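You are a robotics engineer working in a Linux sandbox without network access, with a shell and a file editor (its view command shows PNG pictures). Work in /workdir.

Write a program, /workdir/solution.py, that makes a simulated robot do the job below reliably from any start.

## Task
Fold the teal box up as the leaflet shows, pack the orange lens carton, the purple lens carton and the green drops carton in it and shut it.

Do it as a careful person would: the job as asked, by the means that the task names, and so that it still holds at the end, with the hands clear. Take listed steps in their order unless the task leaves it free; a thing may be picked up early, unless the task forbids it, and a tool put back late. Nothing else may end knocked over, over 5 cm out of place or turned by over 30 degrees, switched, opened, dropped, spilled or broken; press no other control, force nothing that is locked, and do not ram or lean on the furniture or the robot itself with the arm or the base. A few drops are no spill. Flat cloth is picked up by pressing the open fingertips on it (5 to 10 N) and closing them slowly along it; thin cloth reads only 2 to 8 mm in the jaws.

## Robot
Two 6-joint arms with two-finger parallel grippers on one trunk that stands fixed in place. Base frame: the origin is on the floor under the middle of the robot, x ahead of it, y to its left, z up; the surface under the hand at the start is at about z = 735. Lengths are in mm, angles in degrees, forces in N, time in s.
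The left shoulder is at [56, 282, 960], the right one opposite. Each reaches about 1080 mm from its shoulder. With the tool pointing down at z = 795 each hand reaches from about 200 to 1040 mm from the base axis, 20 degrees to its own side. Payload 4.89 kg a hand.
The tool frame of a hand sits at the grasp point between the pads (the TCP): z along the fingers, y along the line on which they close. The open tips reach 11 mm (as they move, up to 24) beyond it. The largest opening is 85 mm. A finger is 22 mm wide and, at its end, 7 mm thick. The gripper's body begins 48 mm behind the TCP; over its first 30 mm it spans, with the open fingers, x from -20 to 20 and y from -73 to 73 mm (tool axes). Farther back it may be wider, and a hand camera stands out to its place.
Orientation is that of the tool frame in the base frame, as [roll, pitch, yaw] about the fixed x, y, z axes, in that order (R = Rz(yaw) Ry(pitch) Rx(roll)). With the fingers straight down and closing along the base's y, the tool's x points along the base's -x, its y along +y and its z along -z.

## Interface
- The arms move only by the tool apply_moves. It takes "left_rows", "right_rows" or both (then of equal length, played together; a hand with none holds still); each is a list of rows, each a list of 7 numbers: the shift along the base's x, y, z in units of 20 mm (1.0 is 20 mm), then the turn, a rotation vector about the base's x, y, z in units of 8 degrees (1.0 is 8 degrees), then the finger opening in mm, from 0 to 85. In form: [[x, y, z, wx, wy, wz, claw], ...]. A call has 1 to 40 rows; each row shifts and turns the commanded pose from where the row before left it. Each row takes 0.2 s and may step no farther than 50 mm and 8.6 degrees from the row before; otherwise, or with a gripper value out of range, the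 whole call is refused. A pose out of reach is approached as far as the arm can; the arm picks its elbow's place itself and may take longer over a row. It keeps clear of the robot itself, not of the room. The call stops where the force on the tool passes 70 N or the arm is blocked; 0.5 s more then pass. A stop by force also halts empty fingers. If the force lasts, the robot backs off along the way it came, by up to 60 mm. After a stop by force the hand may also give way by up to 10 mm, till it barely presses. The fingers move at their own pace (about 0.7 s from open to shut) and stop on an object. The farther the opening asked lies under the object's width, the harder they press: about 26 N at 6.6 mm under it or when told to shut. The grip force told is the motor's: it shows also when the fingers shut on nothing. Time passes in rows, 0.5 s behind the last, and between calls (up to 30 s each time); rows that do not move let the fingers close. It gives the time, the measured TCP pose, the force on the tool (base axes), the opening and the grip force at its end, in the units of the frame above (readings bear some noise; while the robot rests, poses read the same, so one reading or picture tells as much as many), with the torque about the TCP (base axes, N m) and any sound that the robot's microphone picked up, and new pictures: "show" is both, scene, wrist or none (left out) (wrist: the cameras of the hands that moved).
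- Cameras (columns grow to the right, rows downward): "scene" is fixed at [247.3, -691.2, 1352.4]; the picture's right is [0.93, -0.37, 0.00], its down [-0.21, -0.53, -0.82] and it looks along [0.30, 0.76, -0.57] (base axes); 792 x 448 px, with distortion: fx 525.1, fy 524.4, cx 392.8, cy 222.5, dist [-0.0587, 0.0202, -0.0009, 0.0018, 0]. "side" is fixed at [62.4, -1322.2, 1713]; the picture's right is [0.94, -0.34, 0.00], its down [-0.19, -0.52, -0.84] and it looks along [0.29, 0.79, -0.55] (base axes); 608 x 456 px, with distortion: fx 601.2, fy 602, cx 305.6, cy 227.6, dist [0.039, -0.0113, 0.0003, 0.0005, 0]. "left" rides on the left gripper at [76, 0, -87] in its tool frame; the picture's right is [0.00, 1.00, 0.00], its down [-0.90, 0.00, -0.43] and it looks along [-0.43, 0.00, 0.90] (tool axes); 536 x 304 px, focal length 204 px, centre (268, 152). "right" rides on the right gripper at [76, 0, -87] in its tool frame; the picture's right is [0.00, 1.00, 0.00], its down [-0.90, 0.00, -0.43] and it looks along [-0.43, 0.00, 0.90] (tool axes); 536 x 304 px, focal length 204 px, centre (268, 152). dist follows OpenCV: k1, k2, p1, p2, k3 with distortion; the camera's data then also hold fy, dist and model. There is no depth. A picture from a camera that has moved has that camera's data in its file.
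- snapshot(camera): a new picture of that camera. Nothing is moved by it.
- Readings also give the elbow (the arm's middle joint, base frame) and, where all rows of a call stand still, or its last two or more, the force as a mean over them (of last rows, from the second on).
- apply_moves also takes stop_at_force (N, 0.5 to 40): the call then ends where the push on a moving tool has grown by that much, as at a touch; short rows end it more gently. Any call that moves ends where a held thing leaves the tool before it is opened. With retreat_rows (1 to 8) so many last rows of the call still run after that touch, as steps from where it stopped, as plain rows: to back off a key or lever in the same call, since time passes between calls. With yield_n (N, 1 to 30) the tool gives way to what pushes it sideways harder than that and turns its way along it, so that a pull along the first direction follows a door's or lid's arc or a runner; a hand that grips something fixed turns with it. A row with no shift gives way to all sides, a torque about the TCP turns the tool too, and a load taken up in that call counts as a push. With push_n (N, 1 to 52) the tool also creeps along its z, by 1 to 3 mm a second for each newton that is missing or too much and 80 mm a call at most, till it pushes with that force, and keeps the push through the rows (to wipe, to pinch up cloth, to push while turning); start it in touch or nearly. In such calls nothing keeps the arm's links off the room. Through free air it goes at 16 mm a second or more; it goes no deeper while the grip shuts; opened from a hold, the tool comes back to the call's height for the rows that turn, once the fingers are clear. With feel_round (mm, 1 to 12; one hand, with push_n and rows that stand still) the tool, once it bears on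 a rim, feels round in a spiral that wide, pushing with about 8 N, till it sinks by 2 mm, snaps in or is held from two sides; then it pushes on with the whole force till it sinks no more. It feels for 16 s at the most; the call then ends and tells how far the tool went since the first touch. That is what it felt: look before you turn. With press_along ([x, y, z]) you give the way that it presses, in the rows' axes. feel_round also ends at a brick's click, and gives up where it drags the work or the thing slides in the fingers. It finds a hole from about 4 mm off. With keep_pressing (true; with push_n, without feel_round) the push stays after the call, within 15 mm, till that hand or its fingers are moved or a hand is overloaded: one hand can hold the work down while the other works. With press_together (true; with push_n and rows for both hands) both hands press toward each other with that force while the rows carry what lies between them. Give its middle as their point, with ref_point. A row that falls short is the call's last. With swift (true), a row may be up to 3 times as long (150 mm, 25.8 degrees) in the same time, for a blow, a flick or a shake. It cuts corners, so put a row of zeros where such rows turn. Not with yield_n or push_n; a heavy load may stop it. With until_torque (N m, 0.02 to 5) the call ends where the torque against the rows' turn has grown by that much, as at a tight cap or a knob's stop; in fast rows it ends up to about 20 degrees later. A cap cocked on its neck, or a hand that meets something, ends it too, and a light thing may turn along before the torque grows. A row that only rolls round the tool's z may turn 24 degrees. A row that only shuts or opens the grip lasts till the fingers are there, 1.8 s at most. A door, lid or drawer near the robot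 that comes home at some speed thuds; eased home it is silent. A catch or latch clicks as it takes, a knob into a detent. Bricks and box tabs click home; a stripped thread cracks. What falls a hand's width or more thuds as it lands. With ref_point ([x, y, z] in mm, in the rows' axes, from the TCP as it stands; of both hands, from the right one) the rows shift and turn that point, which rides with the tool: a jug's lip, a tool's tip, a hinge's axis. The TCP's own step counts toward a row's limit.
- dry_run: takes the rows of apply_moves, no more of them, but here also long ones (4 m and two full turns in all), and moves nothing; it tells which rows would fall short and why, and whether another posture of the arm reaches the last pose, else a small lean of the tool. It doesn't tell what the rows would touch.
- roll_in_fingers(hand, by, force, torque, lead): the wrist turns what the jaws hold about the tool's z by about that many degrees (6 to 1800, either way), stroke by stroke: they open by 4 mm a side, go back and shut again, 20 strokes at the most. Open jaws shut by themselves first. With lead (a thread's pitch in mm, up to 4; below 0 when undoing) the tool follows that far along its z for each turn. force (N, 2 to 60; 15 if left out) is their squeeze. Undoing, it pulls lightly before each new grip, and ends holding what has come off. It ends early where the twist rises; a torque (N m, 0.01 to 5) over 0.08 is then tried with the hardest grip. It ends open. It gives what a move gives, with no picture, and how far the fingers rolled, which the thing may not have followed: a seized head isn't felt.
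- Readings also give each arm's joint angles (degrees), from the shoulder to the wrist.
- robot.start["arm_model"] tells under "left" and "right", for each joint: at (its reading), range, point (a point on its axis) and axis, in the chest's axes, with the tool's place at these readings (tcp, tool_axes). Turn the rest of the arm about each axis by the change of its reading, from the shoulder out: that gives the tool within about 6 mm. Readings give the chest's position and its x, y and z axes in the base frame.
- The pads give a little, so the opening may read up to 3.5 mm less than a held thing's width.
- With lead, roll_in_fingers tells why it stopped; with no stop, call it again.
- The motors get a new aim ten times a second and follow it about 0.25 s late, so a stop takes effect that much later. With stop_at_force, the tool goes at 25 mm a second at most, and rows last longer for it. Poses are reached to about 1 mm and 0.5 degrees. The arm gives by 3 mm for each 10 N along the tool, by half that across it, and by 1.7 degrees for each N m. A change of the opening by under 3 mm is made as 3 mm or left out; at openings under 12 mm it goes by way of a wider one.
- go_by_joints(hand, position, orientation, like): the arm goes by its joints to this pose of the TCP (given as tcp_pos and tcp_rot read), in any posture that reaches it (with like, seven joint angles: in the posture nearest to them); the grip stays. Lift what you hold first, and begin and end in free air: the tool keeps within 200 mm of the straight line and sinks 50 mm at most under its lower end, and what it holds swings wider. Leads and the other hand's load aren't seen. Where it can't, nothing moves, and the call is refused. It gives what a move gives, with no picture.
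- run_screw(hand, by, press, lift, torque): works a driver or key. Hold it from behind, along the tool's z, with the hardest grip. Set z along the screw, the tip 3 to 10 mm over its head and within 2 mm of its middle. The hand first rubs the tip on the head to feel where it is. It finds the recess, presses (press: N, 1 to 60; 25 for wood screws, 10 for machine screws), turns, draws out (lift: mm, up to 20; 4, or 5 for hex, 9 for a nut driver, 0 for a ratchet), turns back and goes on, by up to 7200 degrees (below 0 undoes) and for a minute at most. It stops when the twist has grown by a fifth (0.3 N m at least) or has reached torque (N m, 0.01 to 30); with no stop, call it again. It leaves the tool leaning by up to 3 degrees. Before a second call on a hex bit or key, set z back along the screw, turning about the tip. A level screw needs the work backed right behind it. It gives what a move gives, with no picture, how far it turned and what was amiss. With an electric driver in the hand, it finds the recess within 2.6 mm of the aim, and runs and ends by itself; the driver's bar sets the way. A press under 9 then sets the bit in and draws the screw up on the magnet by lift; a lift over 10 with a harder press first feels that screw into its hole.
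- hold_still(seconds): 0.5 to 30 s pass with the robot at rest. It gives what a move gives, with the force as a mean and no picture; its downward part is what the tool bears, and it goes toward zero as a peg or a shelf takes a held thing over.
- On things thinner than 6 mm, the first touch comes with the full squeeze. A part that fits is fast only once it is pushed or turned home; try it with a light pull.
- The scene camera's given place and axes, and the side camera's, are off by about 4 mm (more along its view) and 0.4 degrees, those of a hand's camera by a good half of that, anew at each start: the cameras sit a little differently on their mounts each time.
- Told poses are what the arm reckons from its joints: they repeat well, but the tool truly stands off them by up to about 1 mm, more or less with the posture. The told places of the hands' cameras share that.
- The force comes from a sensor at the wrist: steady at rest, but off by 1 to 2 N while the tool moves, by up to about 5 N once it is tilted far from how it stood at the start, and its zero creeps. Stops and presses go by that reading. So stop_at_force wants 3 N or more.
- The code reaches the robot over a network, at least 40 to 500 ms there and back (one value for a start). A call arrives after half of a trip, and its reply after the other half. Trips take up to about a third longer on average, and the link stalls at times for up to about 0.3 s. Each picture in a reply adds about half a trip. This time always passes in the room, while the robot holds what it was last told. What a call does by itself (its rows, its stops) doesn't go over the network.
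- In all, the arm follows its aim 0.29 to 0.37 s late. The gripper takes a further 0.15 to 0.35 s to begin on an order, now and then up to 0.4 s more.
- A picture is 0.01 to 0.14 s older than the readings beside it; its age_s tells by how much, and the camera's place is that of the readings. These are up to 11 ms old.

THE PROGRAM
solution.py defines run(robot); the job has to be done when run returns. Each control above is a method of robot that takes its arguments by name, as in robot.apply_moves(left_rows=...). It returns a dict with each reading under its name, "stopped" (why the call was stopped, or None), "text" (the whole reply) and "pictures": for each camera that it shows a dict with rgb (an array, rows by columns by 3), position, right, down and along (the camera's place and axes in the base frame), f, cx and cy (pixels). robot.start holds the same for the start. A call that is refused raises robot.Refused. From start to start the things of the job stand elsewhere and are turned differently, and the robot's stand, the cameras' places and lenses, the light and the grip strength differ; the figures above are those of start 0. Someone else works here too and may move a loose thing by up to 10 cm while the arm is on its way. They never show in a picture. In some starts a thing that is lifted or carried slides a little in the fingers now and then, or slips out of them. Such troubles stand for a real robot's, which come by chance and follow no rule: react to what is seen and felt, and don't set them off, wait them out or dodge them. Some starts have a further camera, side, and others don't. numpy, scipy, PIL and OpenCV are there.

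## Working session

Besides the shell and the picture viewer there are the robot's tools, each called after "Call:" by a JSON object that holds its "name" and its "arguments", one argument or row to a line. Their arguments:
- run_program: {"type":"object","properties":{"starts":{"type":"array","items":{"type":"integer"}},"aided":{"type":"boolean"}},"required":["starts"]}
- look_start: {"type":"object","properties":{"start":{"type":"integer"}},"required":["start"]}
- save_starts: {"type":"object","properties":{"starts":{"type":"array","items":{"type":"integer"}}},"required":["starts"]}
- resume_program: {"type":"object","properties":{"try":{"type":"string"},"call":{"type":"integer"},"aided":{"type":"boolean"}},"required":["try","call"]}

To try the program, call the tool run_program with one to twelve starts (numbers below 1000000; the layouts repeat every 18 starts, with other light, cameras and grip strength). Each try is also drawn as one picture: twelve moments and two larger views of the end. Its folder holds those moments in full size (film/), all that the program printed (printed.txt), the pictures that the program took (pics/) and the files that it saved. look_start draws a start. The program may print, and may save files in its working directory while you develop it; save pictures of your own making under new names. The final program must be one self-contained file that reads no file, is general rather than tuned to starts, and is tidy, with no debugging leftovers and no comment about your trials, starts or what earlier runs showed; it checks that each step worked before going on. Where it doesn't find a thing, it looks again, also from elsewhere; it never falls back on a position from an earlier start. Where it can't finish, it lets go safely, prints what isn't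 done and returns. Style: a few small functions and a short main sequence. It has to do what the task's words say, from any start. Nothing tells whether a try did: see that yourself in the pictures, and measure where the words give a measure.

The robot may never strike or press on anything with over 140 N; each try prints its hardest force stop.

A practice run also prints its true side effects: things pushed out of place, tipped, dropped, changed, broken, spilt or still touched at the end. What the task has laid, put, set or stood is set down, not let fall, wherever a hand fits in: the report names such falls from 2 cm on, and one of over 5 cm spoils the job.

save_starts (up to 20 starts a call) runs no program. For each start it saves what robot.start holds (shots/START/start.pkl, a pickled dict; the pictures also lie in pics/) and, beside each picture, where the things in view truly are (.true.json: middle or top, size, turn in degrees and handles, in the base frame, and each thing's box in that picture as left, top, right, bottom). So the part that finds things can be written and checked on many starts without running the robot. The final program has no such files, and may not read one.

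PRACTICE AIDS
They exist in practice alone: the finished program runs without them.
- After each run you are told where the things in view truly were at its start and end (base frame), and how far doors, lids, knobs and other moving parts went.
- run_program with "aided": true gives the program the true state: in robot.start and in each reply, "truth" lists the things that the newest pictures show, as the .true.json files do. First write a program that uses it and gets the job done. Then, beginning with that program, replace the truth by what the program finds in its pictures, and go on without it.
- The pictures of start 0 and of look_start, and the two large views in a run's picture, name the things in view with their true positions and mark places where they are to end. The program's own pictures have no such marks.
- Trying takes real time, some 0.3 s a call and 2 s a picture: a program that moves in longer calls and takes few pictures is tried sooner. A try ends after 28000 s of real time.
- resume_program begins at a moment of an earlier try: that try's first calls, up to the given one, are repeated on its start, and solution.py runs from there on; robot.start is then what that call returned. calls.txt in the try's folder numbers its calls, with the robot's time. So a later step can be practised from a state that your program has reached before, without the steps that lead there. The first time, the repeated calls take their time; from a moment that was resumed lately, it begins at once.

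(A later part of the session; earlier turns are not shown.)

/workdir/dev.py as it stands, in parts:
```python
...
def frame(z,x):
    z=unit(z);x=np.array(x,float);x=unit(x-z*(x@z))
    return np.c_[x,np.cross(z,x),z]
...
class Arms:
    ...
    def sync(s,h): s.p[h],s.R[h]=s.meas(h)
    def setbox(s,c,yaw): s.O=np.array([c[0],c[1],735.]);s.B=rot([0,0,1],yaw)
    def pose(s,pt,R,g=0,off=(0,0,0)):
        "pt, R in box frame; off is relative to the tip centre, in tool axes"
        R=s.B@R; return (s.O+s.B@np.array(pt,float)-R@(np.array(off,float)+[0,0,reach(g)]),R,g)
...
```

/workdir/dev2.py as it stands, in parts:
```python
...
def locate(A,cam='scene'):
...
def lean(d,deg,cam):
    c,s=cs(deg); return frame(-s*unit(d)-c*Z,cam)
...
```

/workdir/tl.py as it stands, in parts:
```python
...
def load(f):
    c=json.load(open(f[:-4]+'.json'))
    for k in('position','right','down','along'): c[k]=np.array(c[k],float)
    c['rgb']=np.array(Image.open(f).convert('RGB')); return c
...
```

View /workdir/v/a.png

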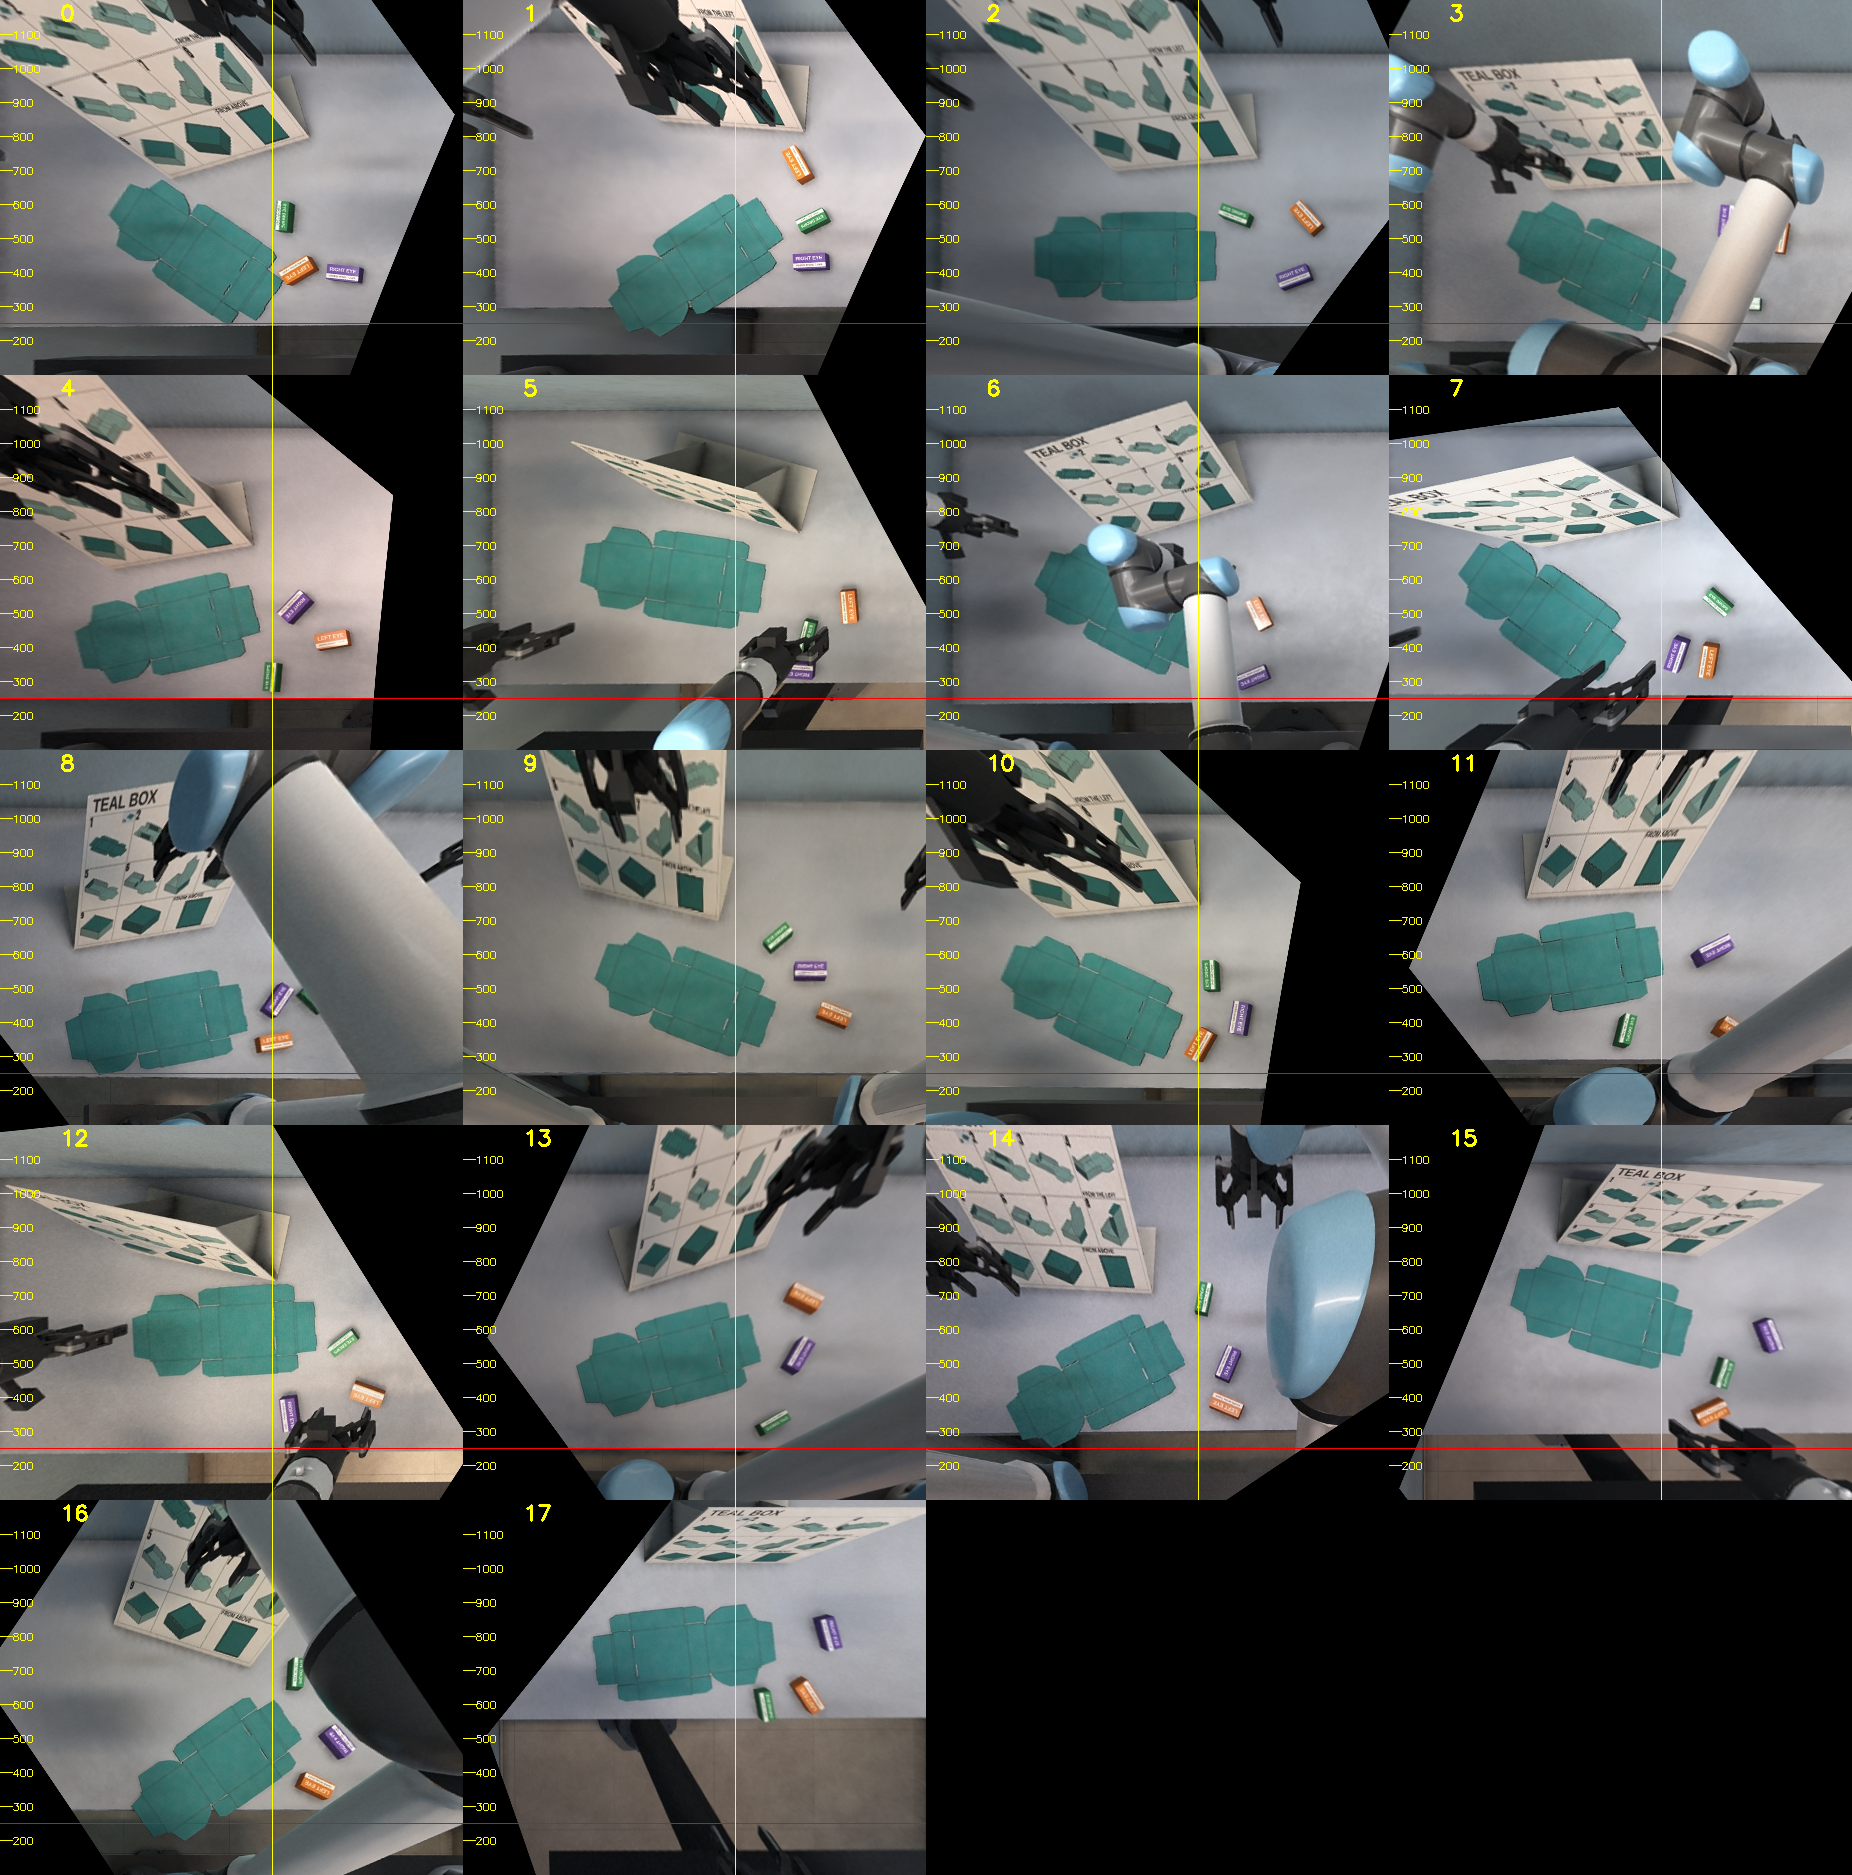

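```bash
cd /workdir && ls && cat dev.py dev2.py && cat solution.py && cat last.sh
```

```text
__pycache__
dev.py
dev2.py
last.sh
mont.py
pics
runs
shots
solution.py
start0
tl.py
v
import numpy as np, os, sys
from scipy.spatial.transform import Rotation as Rot
np.set_printoptions(suppress=True,precision=1,linewidth=200)
H=('left','right')
LOG=open('log.txt','w')
def log(*a): print(*a,file=LOG,flush=True)
def unit(v): v=np.array(v,float); return v/np.linalg.norm(v)
def frame(z,x):
    z=unit(z);x=np.array(x,float);x=unit(x-z*(x@z))
    return np.c_[x,np.cross(z,x),z]
def rot(ax,deg): return Rot.from_rotvec(unit(ax)*np.radians(deg)).as_matrix()
def reach(g): return 24.0-57.15*(1-np.cos(np.arcsin((g/2-5.6)/57.15)))
def cs(a): a=np.radians(a); return np.cos(a),np.sin(a)
class Arms:
    def __init__(s, robot):
        s.robot=robot; s.r=robot.start; s.p={};s.R={};s.g={};s.n=0
        for h in H: s.sync(h); s.g[h]=float(np.clip(round(s.r[h+'_opening']),0,85))
        s.O=np.zeros(3);s.B=np.eye(3);s.T={}
    def meas(s,h): return np.array(s.r[h+'_tcp_pos'],float),Rot.from_euler('xyz',s.r[h+'_tcp_rot'],degrees=True).as_matrix()
    def sync(s,h): s.p[h],s.R[h]=s.meas(h)
    def setbox(s,c,yaw): s.O=np.array([c[0],c[1],735.]);s.B=rot([0,0,1],yaw)
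    def pose(s,pt,R,g=0,off=(0,0,0)):
        "pt, R in box frame; off is relative to the tip centre, in tool axes"
        R=s.B@R; return (s.O+s.B@np.array(pt,float)-R@(np.array(off,float)+[0,0,reach(g)]),R,g)
    def tip(s,h):
        p,R=s.meas(h); return s.B.T@(p+R[:,2]*reach(s.r[h+'_opening'])-s.O)
    def F(s,h): return s.B.T@np.array(s.r[h+'_wrist_force'])
    def rows(s,h,poses,step,turn):
        p,R=s.p[h],s.R[h];out=[]
        for q,Q,g in poses:
            d=q-p;w=Rot.from_matrix(Q@R.T).as_rotvec(degrees=True)
            n=int(max(1,np.ceil(np.linalg.norm(d)/step-1e-6),np.ceil(np.linalg.norm(w)/turn-1e-6)))
            out+=[[float(x) for x in list(d/n/20)+list(w/n/8)+[g]]]*n; p,R=q,Q
        return out
    def go(s,left=None,right=None,step=40,turn=8,tag='',**kw):
        P={h:(v if isinstance(v,list) else [v]) for h,v in zip(H,(left,right)) if v is not None}
        rows={h:s.rows(h,v,step,turn) for h,v in P.items()}
        n=max(len(v) for v in rows.values())
        for h in rows: rows[h]+=[[0]*6+[rows[h][-1][6]]]*(n-len(rows[h]))
        for i in range(0,n,40):
            s.r=s.robot.apply_moves(**{h+'_rows':v[i:i+40] for h,v in rows.items()},**kw); s.n+=1
            if s.r['stopped']: break
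        for h in P:
            s.p[h],s.R[h],s.g[h]=P[h][-1]
            if s.r['stopped']: s.sync(h)
        extra=[l for l in s.r['text'].split('\n') if not l.startswith(('left_','right_','chest','t:','left joints','right joints','stops so far')) and 'picture' not in l]
        log(s.n,tag,' | '.join(f"{h[0]} {s.tip(h)} F{s.F(h)} g{s.r[h+'_opening']:.1f} e{np.linalg.norm(s.meas(h)[0]-s.p[h]):.1f}" for h in H),('STOP '+s.r['stopped'][:70]) if s.r['stopped'] else '',*[e for e in extra if e!=s.r['stopped']])
        return s.r
    def rel(s,h,d,g=None): return (s.p[h]+s.B@np.array(d,float),s.R[h],s.g[h] if g is None else g)
    def look(s,cam='scene',tag=''):
        r=s.robot.snapshot(camera=cam); s.n+=1; s.last=r
        T={t['name'].replace('teal box ',''):t for t in r.get('truth',[])}; s.T.update(T)
        ab=lambda n:''.join(w[0] for w in n.split()).upper() if n!='lid' else 'LID'
        b=T.get('teal box')
        log(s.n,'LOOK',tag,(b['centre'],b['yaw'],b['tilt']) if b else None,' '.join(f"{ab(n)}={t['now']:.0f}" for n,t in sorted(T.items()) if 'now' in t))
        return T
    def ang(s,*names):
        T={t['name'].replace('teal box ',''):t for t in s.r.get('truth',[])}
        ab=lambda n:''.join(w[0] for w in n.split()).upper() if n!='lid' else 'LID'
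        b=T.get('teal box')
        log('    ',(b['centre'],b['yaw'],b['tilt']) if b else None,' '.join(f"{ab(n)}={t['now']:.0f}" for n,t in sorted(T.items()) if 'now' in t and abs(t['now'])>.7))
from dev import *
Z=np.array([0,0,1.]);U=np.array([1.,0,0]);V=np.array([0,1.,0])
PIV={'right side':(76.5,0),'left side':(-76.5,0),'back wall':(0,81),'front wall':(0,-82)}
def locate(A,cam='scene'):
    T=A.look(cam); b=T['teal box']
    P=[(0,0)];Q=[b['centre'][:2]]
    for n,p in PIV.items():
        if n in T: P.append(p);Q.append(T[n]['pivot'][:2])
    P=np.array(P,float);Q=np.array(Q,float);pm,qm=P.mean(0),Q.mean(0)
    a=np.arctan2(np.cross(np.c_[P-pm,P[:,0]*0],np.c_[Q-qm,P[:,0]*0])[:,2].sum(),((P-pm)*(Q-qm)).sum()) if len(P)>2 else np.radians(b['yaw'])
    c=qm-rot(Z,np.degrees(a))[:2,:2]@pm
    A.setbox(c,np.degrees(a)); log('box',c,round(np.degrees(a),2))
def lean(d,deg,cam):
    c,s=cs(deg); return frame(-s*unit(d)-c*Z,cam)
def go(A,h,p,**kw): return A.go(**{h:p},**kw)
def hold(A,h,pt,R,n=30,via=90):
    pt=np.array([pt[0],pt[1],0.])
    go(A,h,[A.pose(pt+via*Z,R),A.pose(pt+10*Z,R)])
    go(A,h,[A.rel(h,[0,0,-3])]*5,push_n=n,keep_pressing=True,press_along=[0,0,-1],tag='hold')
def up(A,h,z=100):
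    go(A,h,A.rel(h,[0,0,max(z-A.tip(h)[2],15)]))
def release(A,h,z=30):
    go(A,h,A.rel(h,[0,0,z+10])); A.sync(h)
def wait(A,t):
    while t>0: A.r=A.robot.hold_still(seconds=min(t,30));A.n+=1;t-=30
def lift(A,h,hinge,out,L,R,N=15,top=55,show='none',da=1.5,breaks=()):
    "friction lift with narrow side; returns contact->pose function"
    out=np.array(out,float);hinge=np.array([hinge[0],hinge[1],0.])
    off=(-11*np.sign(R[:,0]@out),0,0)
    P=lambda r,z:A.pose(hinge+r*out+z*Z,R,0,off)
    go(A,h,[P(L+8,max(80,A.tip(h)[2])),P(L+8,5)])
    go(A,h,P(L+8,-5),stop_at_force=3,step=1)
    z=A.tip(h)[2]; f0=A.F(h)@out
    r=L-3
    go(A,h,P(r,z),step=4)
    for i in range(3):
        f=A.F(h)@out-f0
        if f>N-1.5: break
        r-=min(3,(N-f)/2.8); go(A,h,P(r,z),step=4)
    an=list(np.arange(da,21,da));an+=list(np.arange(an[-1]+4,top+1,4))
    lo=0
    for hi in list(breaks)+[top+1]:
        go(A,h,[P(r*cs(a)[0],z+r*cs(a)[1]) for a in an if lo<a<=hi],tag=f'lift N{N} da{da} to {hi}',show=show);lo=hi
        if show!='none':A.ang()
    return P
def arc(P,a0,a1,r,da=10,t=1.3):
    n=max(1,int(np.ceil(abs(a1-a0)/da)))
    return [P(r*cs(a)[0]+t*cs(a)[1],1.3+r*cs(a)[1]-t*cs(a)[0]) for a in np.linspace(a0,a1,n+1)]
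import sys; sys.path.insert(0,'/workdir')
from dev2 import *
def run(robot):
    A=Arms(robot); A.setbox([452.4,144.8],0.5)
    r=46.6
    def st(a0,a1):
        rows=[[r*(cs(a)[0]-cs(a-1)[0])/20,0,r*(cs(a)[1]-cs(a-1)[1])/20,0,0,0,0] for a in range(a0+1,a1+1)]
        A.r=q=A.robot.apply_moves(right_rows=rows,show='wrist')
        p,R=A.meas('right');c=A.B.T@(p+R@[11,0,23.8]-A.O)
        a=[t['now'] for t in q['truth'] if t['name']=='teal box right side']
        log(a1,'corner',np.round(c,2).tolist(),'rot',q['right_tcp_rot'],'F',A.F('right'),a,'edge z %.2f'%(52.5*np.sin(np.radians(a[0]))))
    for a in range(0,20,4): st(a,a+4)
d=$(ls -d runs/*/ | sort | tail -1); echo $d; cat $d/log.txt | tail -${1:-100}; ls $d/pics/*.png | xargs -n1 basename | tr '\n' ' '
```

View /workdir/start0/pics/000_scene.png

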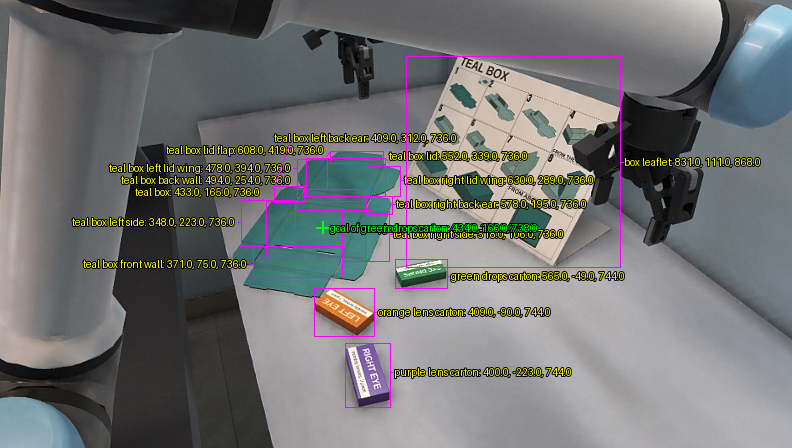

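```bash
cd /workdir && ls -lt v | head -40; ls runs; ls runs/002*/pics | head -30; python3 -c "
import json
T=json.load(open('shots/2/pics/000_scene.true.json'))
for t in (T if isinstance(T,list) else T.get('things',T)): print(t)
"
```

```text
total 9896
-rw-r--r-- 1 agent agent 3211448 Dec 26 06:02 b.png
-rw-r--r-- 1 agent agent 3469076 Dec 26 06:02 a.png
-rw-r--r-- 1 agent agent 1407759 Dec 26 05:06 c.png
-rw-r--r-- 1 agent agent  192534 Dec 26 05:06 r_015_left.png
-rw-r--r-- 1 agent agent  196688 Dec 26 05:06 r_014_left.png
-rw-r--r-- 1 agent agent  188659 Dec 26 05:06 r_012_left.png
-rw-r--r-- 1 agent agent  189848 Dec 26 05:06 r_011_left.png
-rw-r--r-- 1 agent agent  199214 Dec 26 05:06 r_010_left.png
-rw-r--r-- 1 agent agent  191692 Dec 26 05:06 r_008_left.png
-rw-r--r-- 1 agent agent  193969 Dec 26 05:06 r_007_left.png
-rw-r--r-- 1 agent agent  161247 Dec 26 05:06 r_004_left.png
-rw-r--r-- 1 agent agent  164478 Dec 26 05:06 r_003_left.png
-rw-r--r-- 1 agent agent  163896 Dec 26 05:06 r_002_left.png
-rw-r--r-- 1 agent agent  167307 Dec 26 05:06 r_001_left.png
002_start2
003_start2
004_start2
005_start2
006_start2
007_start2
008_start2
009_start2
010_start2
011_start2
012_start2
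013_start2
014_start2
000_left.json
000_left.png
000_right.json
000_right.png
000_scene.json
000_scene.png
000_side.json
000_side.png
001_left.json
001_left.png
002_left.json
002_left.png
003_left.json
003_left.png
004_left.json
004_left.png
007_left.json
007_left.png
008_left.json
008_left.png
010_left.json
010_left.png
011_left.json
011_left.png
012_left.json
012_left.png
014_left.json
014_left.png
015_left.json
015_left.png
{'name': 'teal box', 'centre': [452.0, 145.0, 736.0], 'size': [153.0, 163.0, 3.0], 'yaw': 1.0, 'tilt': 0, 'foot_top_z': [735.0, 738.0], 'box': [228, 181, 337, 252]}
{'name': 'orange lens carton', 'centre': [559.0, -322.0, 744.0], 'size': [92.0, 44.0, 19.0], 'yaw': 42.0, 'tilt': 0, 'foot_top_z': [735.0, 754.0], 'box': [471, 306, 505, 364]}
{'name': 'teal box inside', 'top': [452.0, 146.0, 738.0], 'size': [126.0, 126.0], 'yaw': 1.0}
{'name': 'purple lens carton', 'centre': [389.0, -286.0, 744.0], 'size': [92.0, 44.0, 19.0], 'yaw': -69.0, 'tilt': 0, 'foot_top_z': [735.0, 754.0], 'box': [349, 345, 420, 403]}
{'name': 'green drops carton', 'centre': [567.0, -116.0, 744.0], 'size': [84.0, 36.0, 18.0], 'yaw': -111.0, 'tilt': 0, 'foot_top_z': [735.0, 753.0], 'box': [393, 239, 427, 281]}
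{'name': 'teal box right side', 'centre': [556.0, 146.0, 736.0], 'moves': 'turns', 'axis': [0.01, -1.0, 0.0], 'pivot': [529.0, 145.0, 736.0], 'now': -0.0, 'shut_open': [90.0, 0.0], 'box': [296, 174, 359, 219]}
{'name': 'teal box right back ear', 'centre': [554.0, 253.0, 736.0], 'handles': [[550.0, 276.0, 736.0]], 'moves': 'turns', 'axis': [1.0, 0.01, 0.0], 'pivot': [555.0, 224.0, 736.0], 'now': 0.0, 'shut_open': [90.0, 0.0], 'box': [284, 163, 317, 181]}
{'name': 'teal box back wall', 'centre': [451.0, 253.0, 736.0], 'moves': 'turns', 'axis': [1.0, 0.01, 0.0], 'pivot': [452.0, 226.0, 736.0], 'now': -0.0, 'shut_open': [90.0, 0.0], 'box': [218, 171, 295, 207]}
{'name': 'teal box right front ear', 'centre': [557.0, 38.0, 736.0], 'handles': [[553.0, 15.0, 736.0]], 'moves': 'turns', 'axis': [-1.0, -0.01, 0.0], 'pivot': [557.0, 67.0, 736.0], 'now': -0.0, 'shut_open': [90.0, 0.0], 'box': [338, 209, 372, 234]}
{'name': 'teal box right lid wing', 'centre': [543.0, 360.0, 736.0], 'handles': [[559.0, 373.0, 736.0]], 'moves': 'turns', 'axis': [0.01, -1.0, 0.0], 'pivot': [522.0, 357.0, 736.0], 'now': 0.0, 'shut_open': [90.0, 0.0], 'box': [252, 141, 287, 170]}
{'name': 'box leaflet', 'centre': [813.0, 43.0, 868.0], 'size': [420.0, 193.0, 265.0], 'yaw': -85.0, 'tilt': 0, 'foot_top_z': [735.0, 1000.0], 'box': [358, 32, 567, 243]}
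{'name': 'teal box front wall', 'centre': [454.0, 36.0, 736.0], 'moves': 'turns', 'axis': [-1.0, -0.01, 0.0], 'pivot': [453.0, 63.0, 736.0], 'now': -0.0, 'shut_open': [90.0, 0.0], 'box': [266, 219, 353, 268]}
{'name': 'teal box lid', 'centre': [450.0, 356.0, 736.0], 'moves': 'turns', 'axis': [1.0, 0.01, 0.0], 'pivot': [451.0, 279.0, 736.0], 'now': 0.0, 'shut_open': [90.0, 0.0], 'box': [191, 142, 281, 194]}
{'name': 'teal box wall top', 'centre': [454.0, 6.0, 736.0], 'moves': 'turns', 'axis': [-1.0, -0.01, 0.0], 'pivot': [454.0, 10.0, 736.0], 'now': -0.0, 'shut_open': [90.0, 0.0], 'box': [281, 233, 353, 269]}
{'name': 'teal box left side', 'centre': [349.0, 144.0, 736.0], 'moves': 'turns', 'axis': [-0.01, 1.0, 0.0], 'pivot': [376.0, 144.0, 736.0], 'now': -0.0, 'shut_open': [90.0, 0.0], 'box': [204, 208, 265, 263]}
{'name': 'teal box left back ear', 'centre': [348.0, 251.0, 736.0], 'handles': [[359.0, 274.0, 736.0]], 'moves': 'turns', 'axis': [1.0, 0.01, 0.0], 'pivot': [348.0, 222.0, 736.0], 'now': 0.0, 'shut_open': [90.0, 0.0], 'box': [197, 195, 228, 217]}
```

```bash
cd /workdir && python3 mont.py v/a.png 3 1.0 v/r_007_left.png v/r_008_left.png v/r_010_left.png v/r_011_left.png v/r_012_left.png v/r_014_left.png; cat mont.py tl.py
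```

```text
import sys
from PIL import Image, ImageDraw
def mont(files,out,cols=3,scale=1.0,labels=None,crop=None):
    ims=[Image.open(f).convert('RGB') for f in files]
    if crop: ims=[i.crop(crop) for i in ims]
    ims=[i.resize((int(i.width*scale),int(i.height*scale)),Image.LANCZOS) for i in ims]
    w=max(i.width for i in ims);h=max(i.height for i in ims)
    rows=(len(ims)+cols-1)//cols
    M=Image.new('RGB',(w*cols,h*rows))
    for k,i in enumerate(ims):
        M.paste(i,((k%cols)*w,(k//cols)*h))
        ImageDraw.Draw(M).text(((k%cols)*w+3,(k//cols)*h+3),labels[k] if labels else files[k][-28:],fill=(255,255,0))
    M.save(out)
if __name__=='__main__':
    mont(sys.argv[4:],sys.argv[1],int(sys.argv[2]),float(sys.argv[3]))
import json,numpy as np,cv2
from PIL import Image
def load(f):
    c=json.load(open(f[:-4]+'.json'))
    for k in('position','right','down','along'): c[k]=np.array(c[k],float)
    c['rgb']=np.array(Image.open(f).convert('RGB')); return c
def proj(c,P):
    d=np.asarray(P,float)-c['position']; z=d@c['along']; x=d@c['right']/z; y=d@c['down']/z
    if 'dist' in c:
        k1,k2,p1,p2,k3=c['dist']; r2=x*x+y*y; s=1+k1*r2+k2*r2**2+k3*r2**3
        x,y=x*s+2*p1*x*y+p2*(r2+2*x*x),y*s+p1*(r2+2*y*y)+2*p2*x*y
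    return np.stack([c['f']*x+c['cx'],c.get('fy',c['f'])*y+c['cy']],-1)
```

View /workdir/v/a.png

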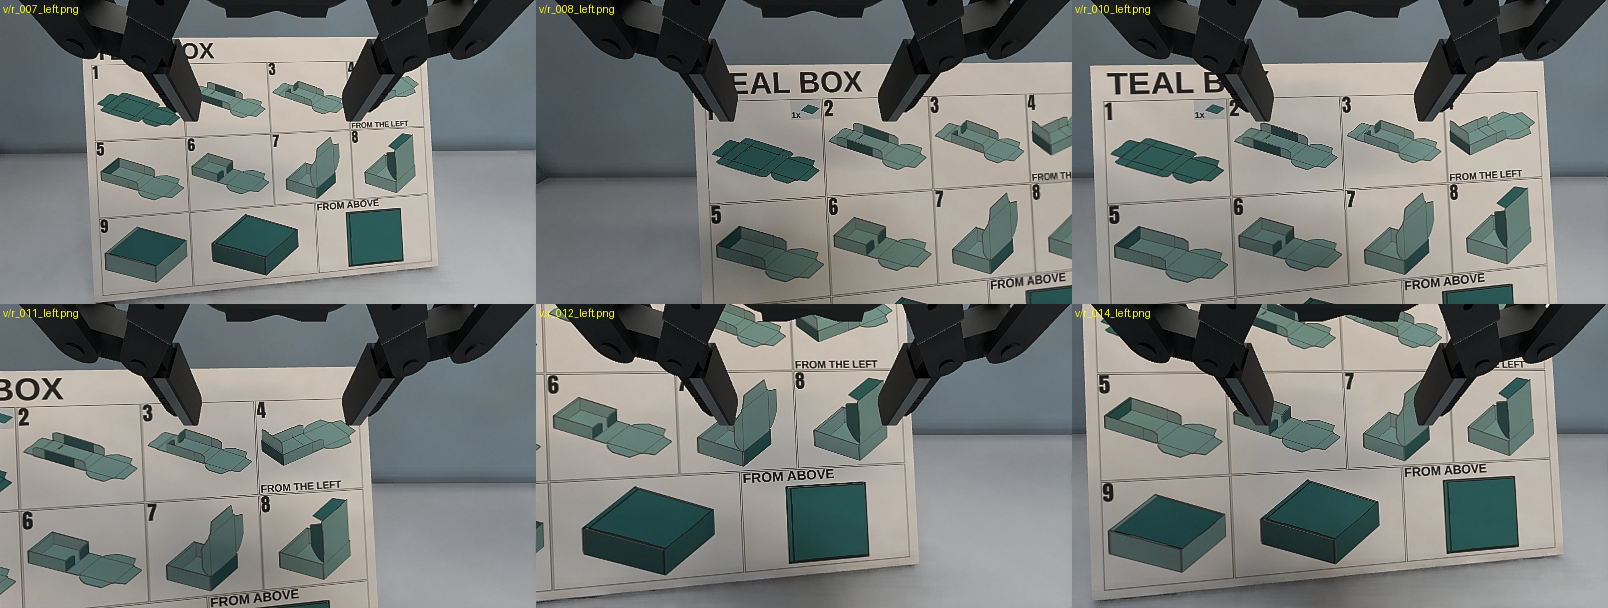

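```bash
cd /workdir && ls runs/011_start2 && cat runs/011_start2/calls.txt | head -12; python3 -c "
import pickle,json,numpy as np
s=pickle.load(open('shots/2/start.pkl','rb'))
for j in s['arm_model']['right']['joints'] if 'joints' in s['arm_model']['right'] else [s['arm_model']['right']]: print(j)
for i in range(18):
    T={}
    for c in ('scene','side','left','right'):
        try:
            for t in json.load(open(f'shots/{i}/pics/000_{c}.true.json')): T[t['name']]=t
        except FileNotFoundError: pass
    l=T['box leaflet']; a=np.radians(l['yaw']); e=np.array([np.cos(a),np.sin(a)]); n=np.array([-e[1],e[0]]); n*=np.sign(n[0])
    f=np.array(l['centre'][:2])-n*96
    print(i,[int(x) for x in T['teal box']['centre'][:2]],int(T['teal box']['yaw']),'leaf',(f-210*e).astype(int),(f+210*e).astype(int),[[int(x) for x in t['centre'][:2]] for k,t in T.items() if k.endswith('carton') and 'goal' not in k])
"
```

```text
calls.txt
film
film.png
log.txt
pics
printed.txt
solution.py
1 2.8 s apply_moves
2 5.2 s apply_moves
3 6.9 s apply_moves
4 9.7 s apply_moves
5 11.8 s apply_moves
6 13.1 s apply_moves
7 13.9 s apply_moves
8 14.8 s apply_moves
9 19.4 s apply_moves
10 21.1 s apply_moves
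11 22.1 s apply_moves
12 23.9 s apply_moves
{'at': [-12.37, 7.66, 0.0, 92.9, 100.47, 90.01, -12.35], 'range': [[-170.0, 170.0], [-95.0, 112.0], [0.0, 0.0], [2.0, 164.0], [-66.0, 273.0], [-170.0, 170.0], [-175.0, 175.0]], 'point': [[60.0, -420.0, 0.0], [89.6, -285.2, 0.0], [89.6, -285.2, 0.0], [116.8, -425.3, 421.2], [493.3, -507.8, 349.4], [520.5, -383.8, 349.4], [618.0, -405.2, 249.2]], 'axis': [[0.0, 0.0, 1.0], [0.2141, 0.9768, 0.0], [0.0, 0.0, 0.0], [0.2141, 0.9768, 0.0], [-0.2141, -0.9768, 0.0], [-0.9768, 0.2141, 0.0016], [-0.0016, 0.0002, -1.0]], 'slides': [False, False, False, False, False, False, False], 'tcp': [617.8, -405.1, 107.2], 'tool_axes': [[-1.0, 0.0003, 0.0016], [0.0003, 1.0, 0.0002], [-0.0016, 0.0002, -1.0]]}Traceback (most recent call last):
  File "<string>", line 9, in <module>
    for t in json.load(open(f'shots/{i}/pics/000_{c}.true.json')): T[t['name']]=t
                                                                     ~^^^^^^^^
TypeError: string indices must be integers, not 'str'
```

```bash
cd /workdir && cat >> tl.py <<'E'
def truth(i):
    T={}
    for c in ('scene','side','left','right'):
        try: J=json.load(open(f'/workdir/shots/{i}/pics/000_{c}.true.json'))
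        except FileNotFoundError: continue
        for t in (J if isinstance(J,list) else J['things']): T[t['name']]=t
    return T
E
python3 -c "
from tl import *
for i in range(18):
    T=truth(i)
    l=T['box leaflet']; a=np.radians(l['yaw']); e=np.array([np.cos(a),np.sin(a)]); n=np.array([-e[1],e[0]]); n*=np.sign(n[0])
    f=np.array(l['centre'][:2])-n*96
    print(i,[int(x) for x in T['teal box']['centre'][:2]],int(T['teal box']['yaw']),'leaf',(f-210*e).astype(int),(f+210*e).astype(int),[[int(x) for x in t['centre'][:2]] for k,t in T.items() if k.endswith('carton') and 'goal' not in k])
"; cat runs/011_start2/solution.py; cat /tmp/top.py
```

```text
0 [433, 165] -35 leaf [677 283] [ 800 -117] [[409, -90], [400, -223], [565, -49]]
import sys; sys.path.insert(0,'/workdir')
from dev2 import *
import time
def run(robot):
    t0=time.time()
    A=Arms(robot); A.setbox([452.4,144.8],0.5)
    RB=lean(V,40,-U); RF=lean(V,0,-U)
    A.go(right=A.pose([140,-200,150],RF))
    for s,v,hu,L,N,da in ((1,0,76.5,52.5,12,1),(-1,0,76.5,52.5,16,2),(1,226,72.3,44.2,16,1),(-1,226,72.3,44.2,20,4)):
        hold(A,'left',(-25*s,v-3),RB,40)
        P=lift(A,'right',(hu*s,v),s*U,L,RF,N=N,da=da,top=40,breaks=(21,))
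        A.go(right=A.rel('right',[20*s,0,20]))
        A.go(right=A.rel('right',[0,0,60]))
        A.go(right=A.pose([s*100,v-150,130],RF))
        release(A,'left',80)
    log(time.time()-t0)
import sys; sys.path.insert(0,'/workdir')
from tl import *
S=0.34
xs=np.arange(1200,100,-1/S);ys=np.arange(800,-560,-1/S)
Y,X=np.meshgrid(ys,xs)
P=np.stack([X,Y,X*0+736],-1)
for part in (0,1):
  tiles=[]
  for s in range(18):
    c=load(f'shots/{s}/pics/000_{"scene" if part==0 else "side"}.png');q=proj(c,P).astype(np.float32)-.5
    o=cv2.remap(c['rgb'],q[...,0],q[...,1],cv2.INTER_LINEAR)
    o[((P-c['position'])@c['along'])<100]=0
    for x in range(200,1200,100): 
        y=int((1200-x)*S);cv2.line(o,(0,y),(12,y),(255,255,0));cv2.putText(o,str(x),(12,y+4),0,.35,(255,255,0))
    y=int((1200-250)*S);cv2.line(o,(0,y),(600,y),(255,0,0))
    cv2.line(o,(int(800*S),0),(int(800*S),500),(255,255,0))
    cv2.putText(o,str(s),(60,20),0,.7,(255,255,0),2)
    tiles.append(o)
  tiles+= [o*0]*2
  Image.fromarray(np.vstack([np.hstack(tiles[i:i+4]) for i in range(0,20,4)])).save(f'v/{"ab"[part]}.png')Traceback (most recent call last):
  File "<string>", line 5, in <module>
    l=T['box leaflet']; a=np.radians(l['yaw']); e=np.array([np.cos(a),np.sin(a)]); n=np.array([-e[1],e[0]]); n*=np.sign(n[0])
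      ~^^^^^^^^^^^^^^^
KeyError: 'box leaflet'
```

```bash
cd /workdir && python3 -c "
from tl import *
for i in range(18):
    T=truth(i); L=''
    if 'box leaflet' in T:
        l=T['box leaflet']; a=np.radians(l['yaw']); e=np.array([np.cos(a),np.sin(a)]); n=np.array([-e[1],e[0]]); n*=np.sign(n[0])
        f=np.array(l['centre'][:2])-n*96; L=((f-210*e).astype(int).tolist(),(f+210*e).astype(int).tolist())
    print(i,[int(x) for x in T['teal box']['centre'][:2]],int(T['teal box']['yaw']),'leaf',L,[[int(x) for x in t['centre'][:2]] for k,t in T.items() if k.endswith('carton') and 'goal' not in k])
"
```

```text
0 [433, 165] -35 leaf ([677, 283], [800, -117]) [[409, -90], [400, -223], [565, -49]]
1 [454, 60] 33 leaf  [[705, -192], [427, -228], [545, -234]]
2 [452, 145] 1 leaf ([699, 243], [735, -174]) [[559, -322], [389, -286], [567, -116]]
3 [398, 132] -25 leaf ([643, 324], [672, -94]) [[508, -350], [551, -198], [312, -253]]
4 [470, 240] 13 leaf ([626, 466], [699, 52]) [[420, -185], [516, -77], [313, -8]]
5 [606, 109] -9 leaf  [[530, -340], [346, -192], [446, -219]]
6 [502, 185] -27 leaf  [[509, -169], [323, -148], [618, -68]]
7 [463, 311] -36 leaf ([691, 363], [778, -47]) [[362, -137], [380, -44], [532, -165]]
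8 [421, 273] 11 leaf ([624, 585], [697, 171]) [[353, 0], [476, -10], [481, -116]]
9 [460, 81] -21 leaf ([788, 453], [694, 43]) [[416, -291], [543, -221], [640, -127]]
10 [429, 249] -24 leaf  [[327, -17], [403, -130], [525, -46]]
11 [584, 203] 10 leaf ([767, 397], [789, -21]) [[371, -185], [605, -129], [376, 121]]
12 [605, 62] 3 leaf ([833, 391], [746, -19]) [[423, -286], [370, -64], [571, -217]]
13 [522, 128] 15 leaf  [[679, -192], [514, -176], [320, -105]]
14 [473, 245] 26 leaf ([725, 553], [696, 134]) [[368, -80], [488, -85], [676, -17]]
15 [647, 108] -15 leaf  [[370, -140], [593, -311], [484, -177]]
16 [455, 111] 35 leaf ([842, 466], [719, 65]) [[367, -117], [496, -182], [694, -64]]
17 [743, 220] -174 leaf  [[625, -198], [807, -258], [599, -75]]
```

Create /workdir/solution.py:
```python
import sys; sys.path.insert(0,'/workdir')
from dev2 import *
def run(robot):
    A=Arms(robot); A.setbox([0,0],0)
    T={t['name']:t for t in robot.start['truth']}
    # move the cartons aside
    for n,to in (('green drops carton',(470,-430)),('purple lens carton',(380,-430))):
        t=T[n]; c=np.array(t['centre'][:2]+[0.]); d=rot(Z,t['yaw'])@U
        if d[1]>0: d=-d
        R=frame(-Z,d); R2=frame(-Z,-V); w=t['size'][1]
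        A.go(right=[A.pose(c+90*Z,R,70),A.pose(c+6*Z,R,70)])
        A.go(right=[A.pose(c+3*Z,R,w-4)]*5,tag='grip')
        e=np.array(list(to)+[0.])
        A.go(right=[A.pose(c+60*Z,R,w-4),A.pose(e+60*Z,R2,w-4),A.pose(e+15*Z,R2,w-4),A.pose(e+3.5*Z,R2,w-4)])
        A.go(right=[A.rel('right',[0,0,0],65)]*4+[A.rel('right',[0,0,100],65)])
    locate(A)
    RB=lean(V,25,V); RF=lean(-V,25,-V)
    RB=lean(V,25,-U); RF=lean(-V,25,-U)
    a,b=np.array([0,-40,0.]),np.array([0,200,0.])
    A.go(left=[A.pose(b+100*Z,RB),A.pose(b+15*Z,RB)],right=[A.pose(a+100*Z,RF),A.pose(a+15*Z,RF)])
    A.go(left=[A.rel('left',[0,0,-3])]*5,right=[A.rel('right',[0,0,-3])]*5,push_n=6,press_along=[0,0,-1],tag='press')
    A.sync('left');A.sync('right')
    zl,zr=A.tip('left')[2],A.tip('right')[2]
    A.setbox([470,40],0)
    A.go(left=A.pose(b+zl*Z,RB),right=A.pose(a+zr*Z,RF),push_n=6,press_along=[0,0,-1],step=10,tag='drag')
    A.go(left=A.rel('left',[0,0,100]),right=A.rel('right',[0,0,100]))
    locate(A)
```

```text
Existing file was successfully overwritten at /workdir/solution.py
```

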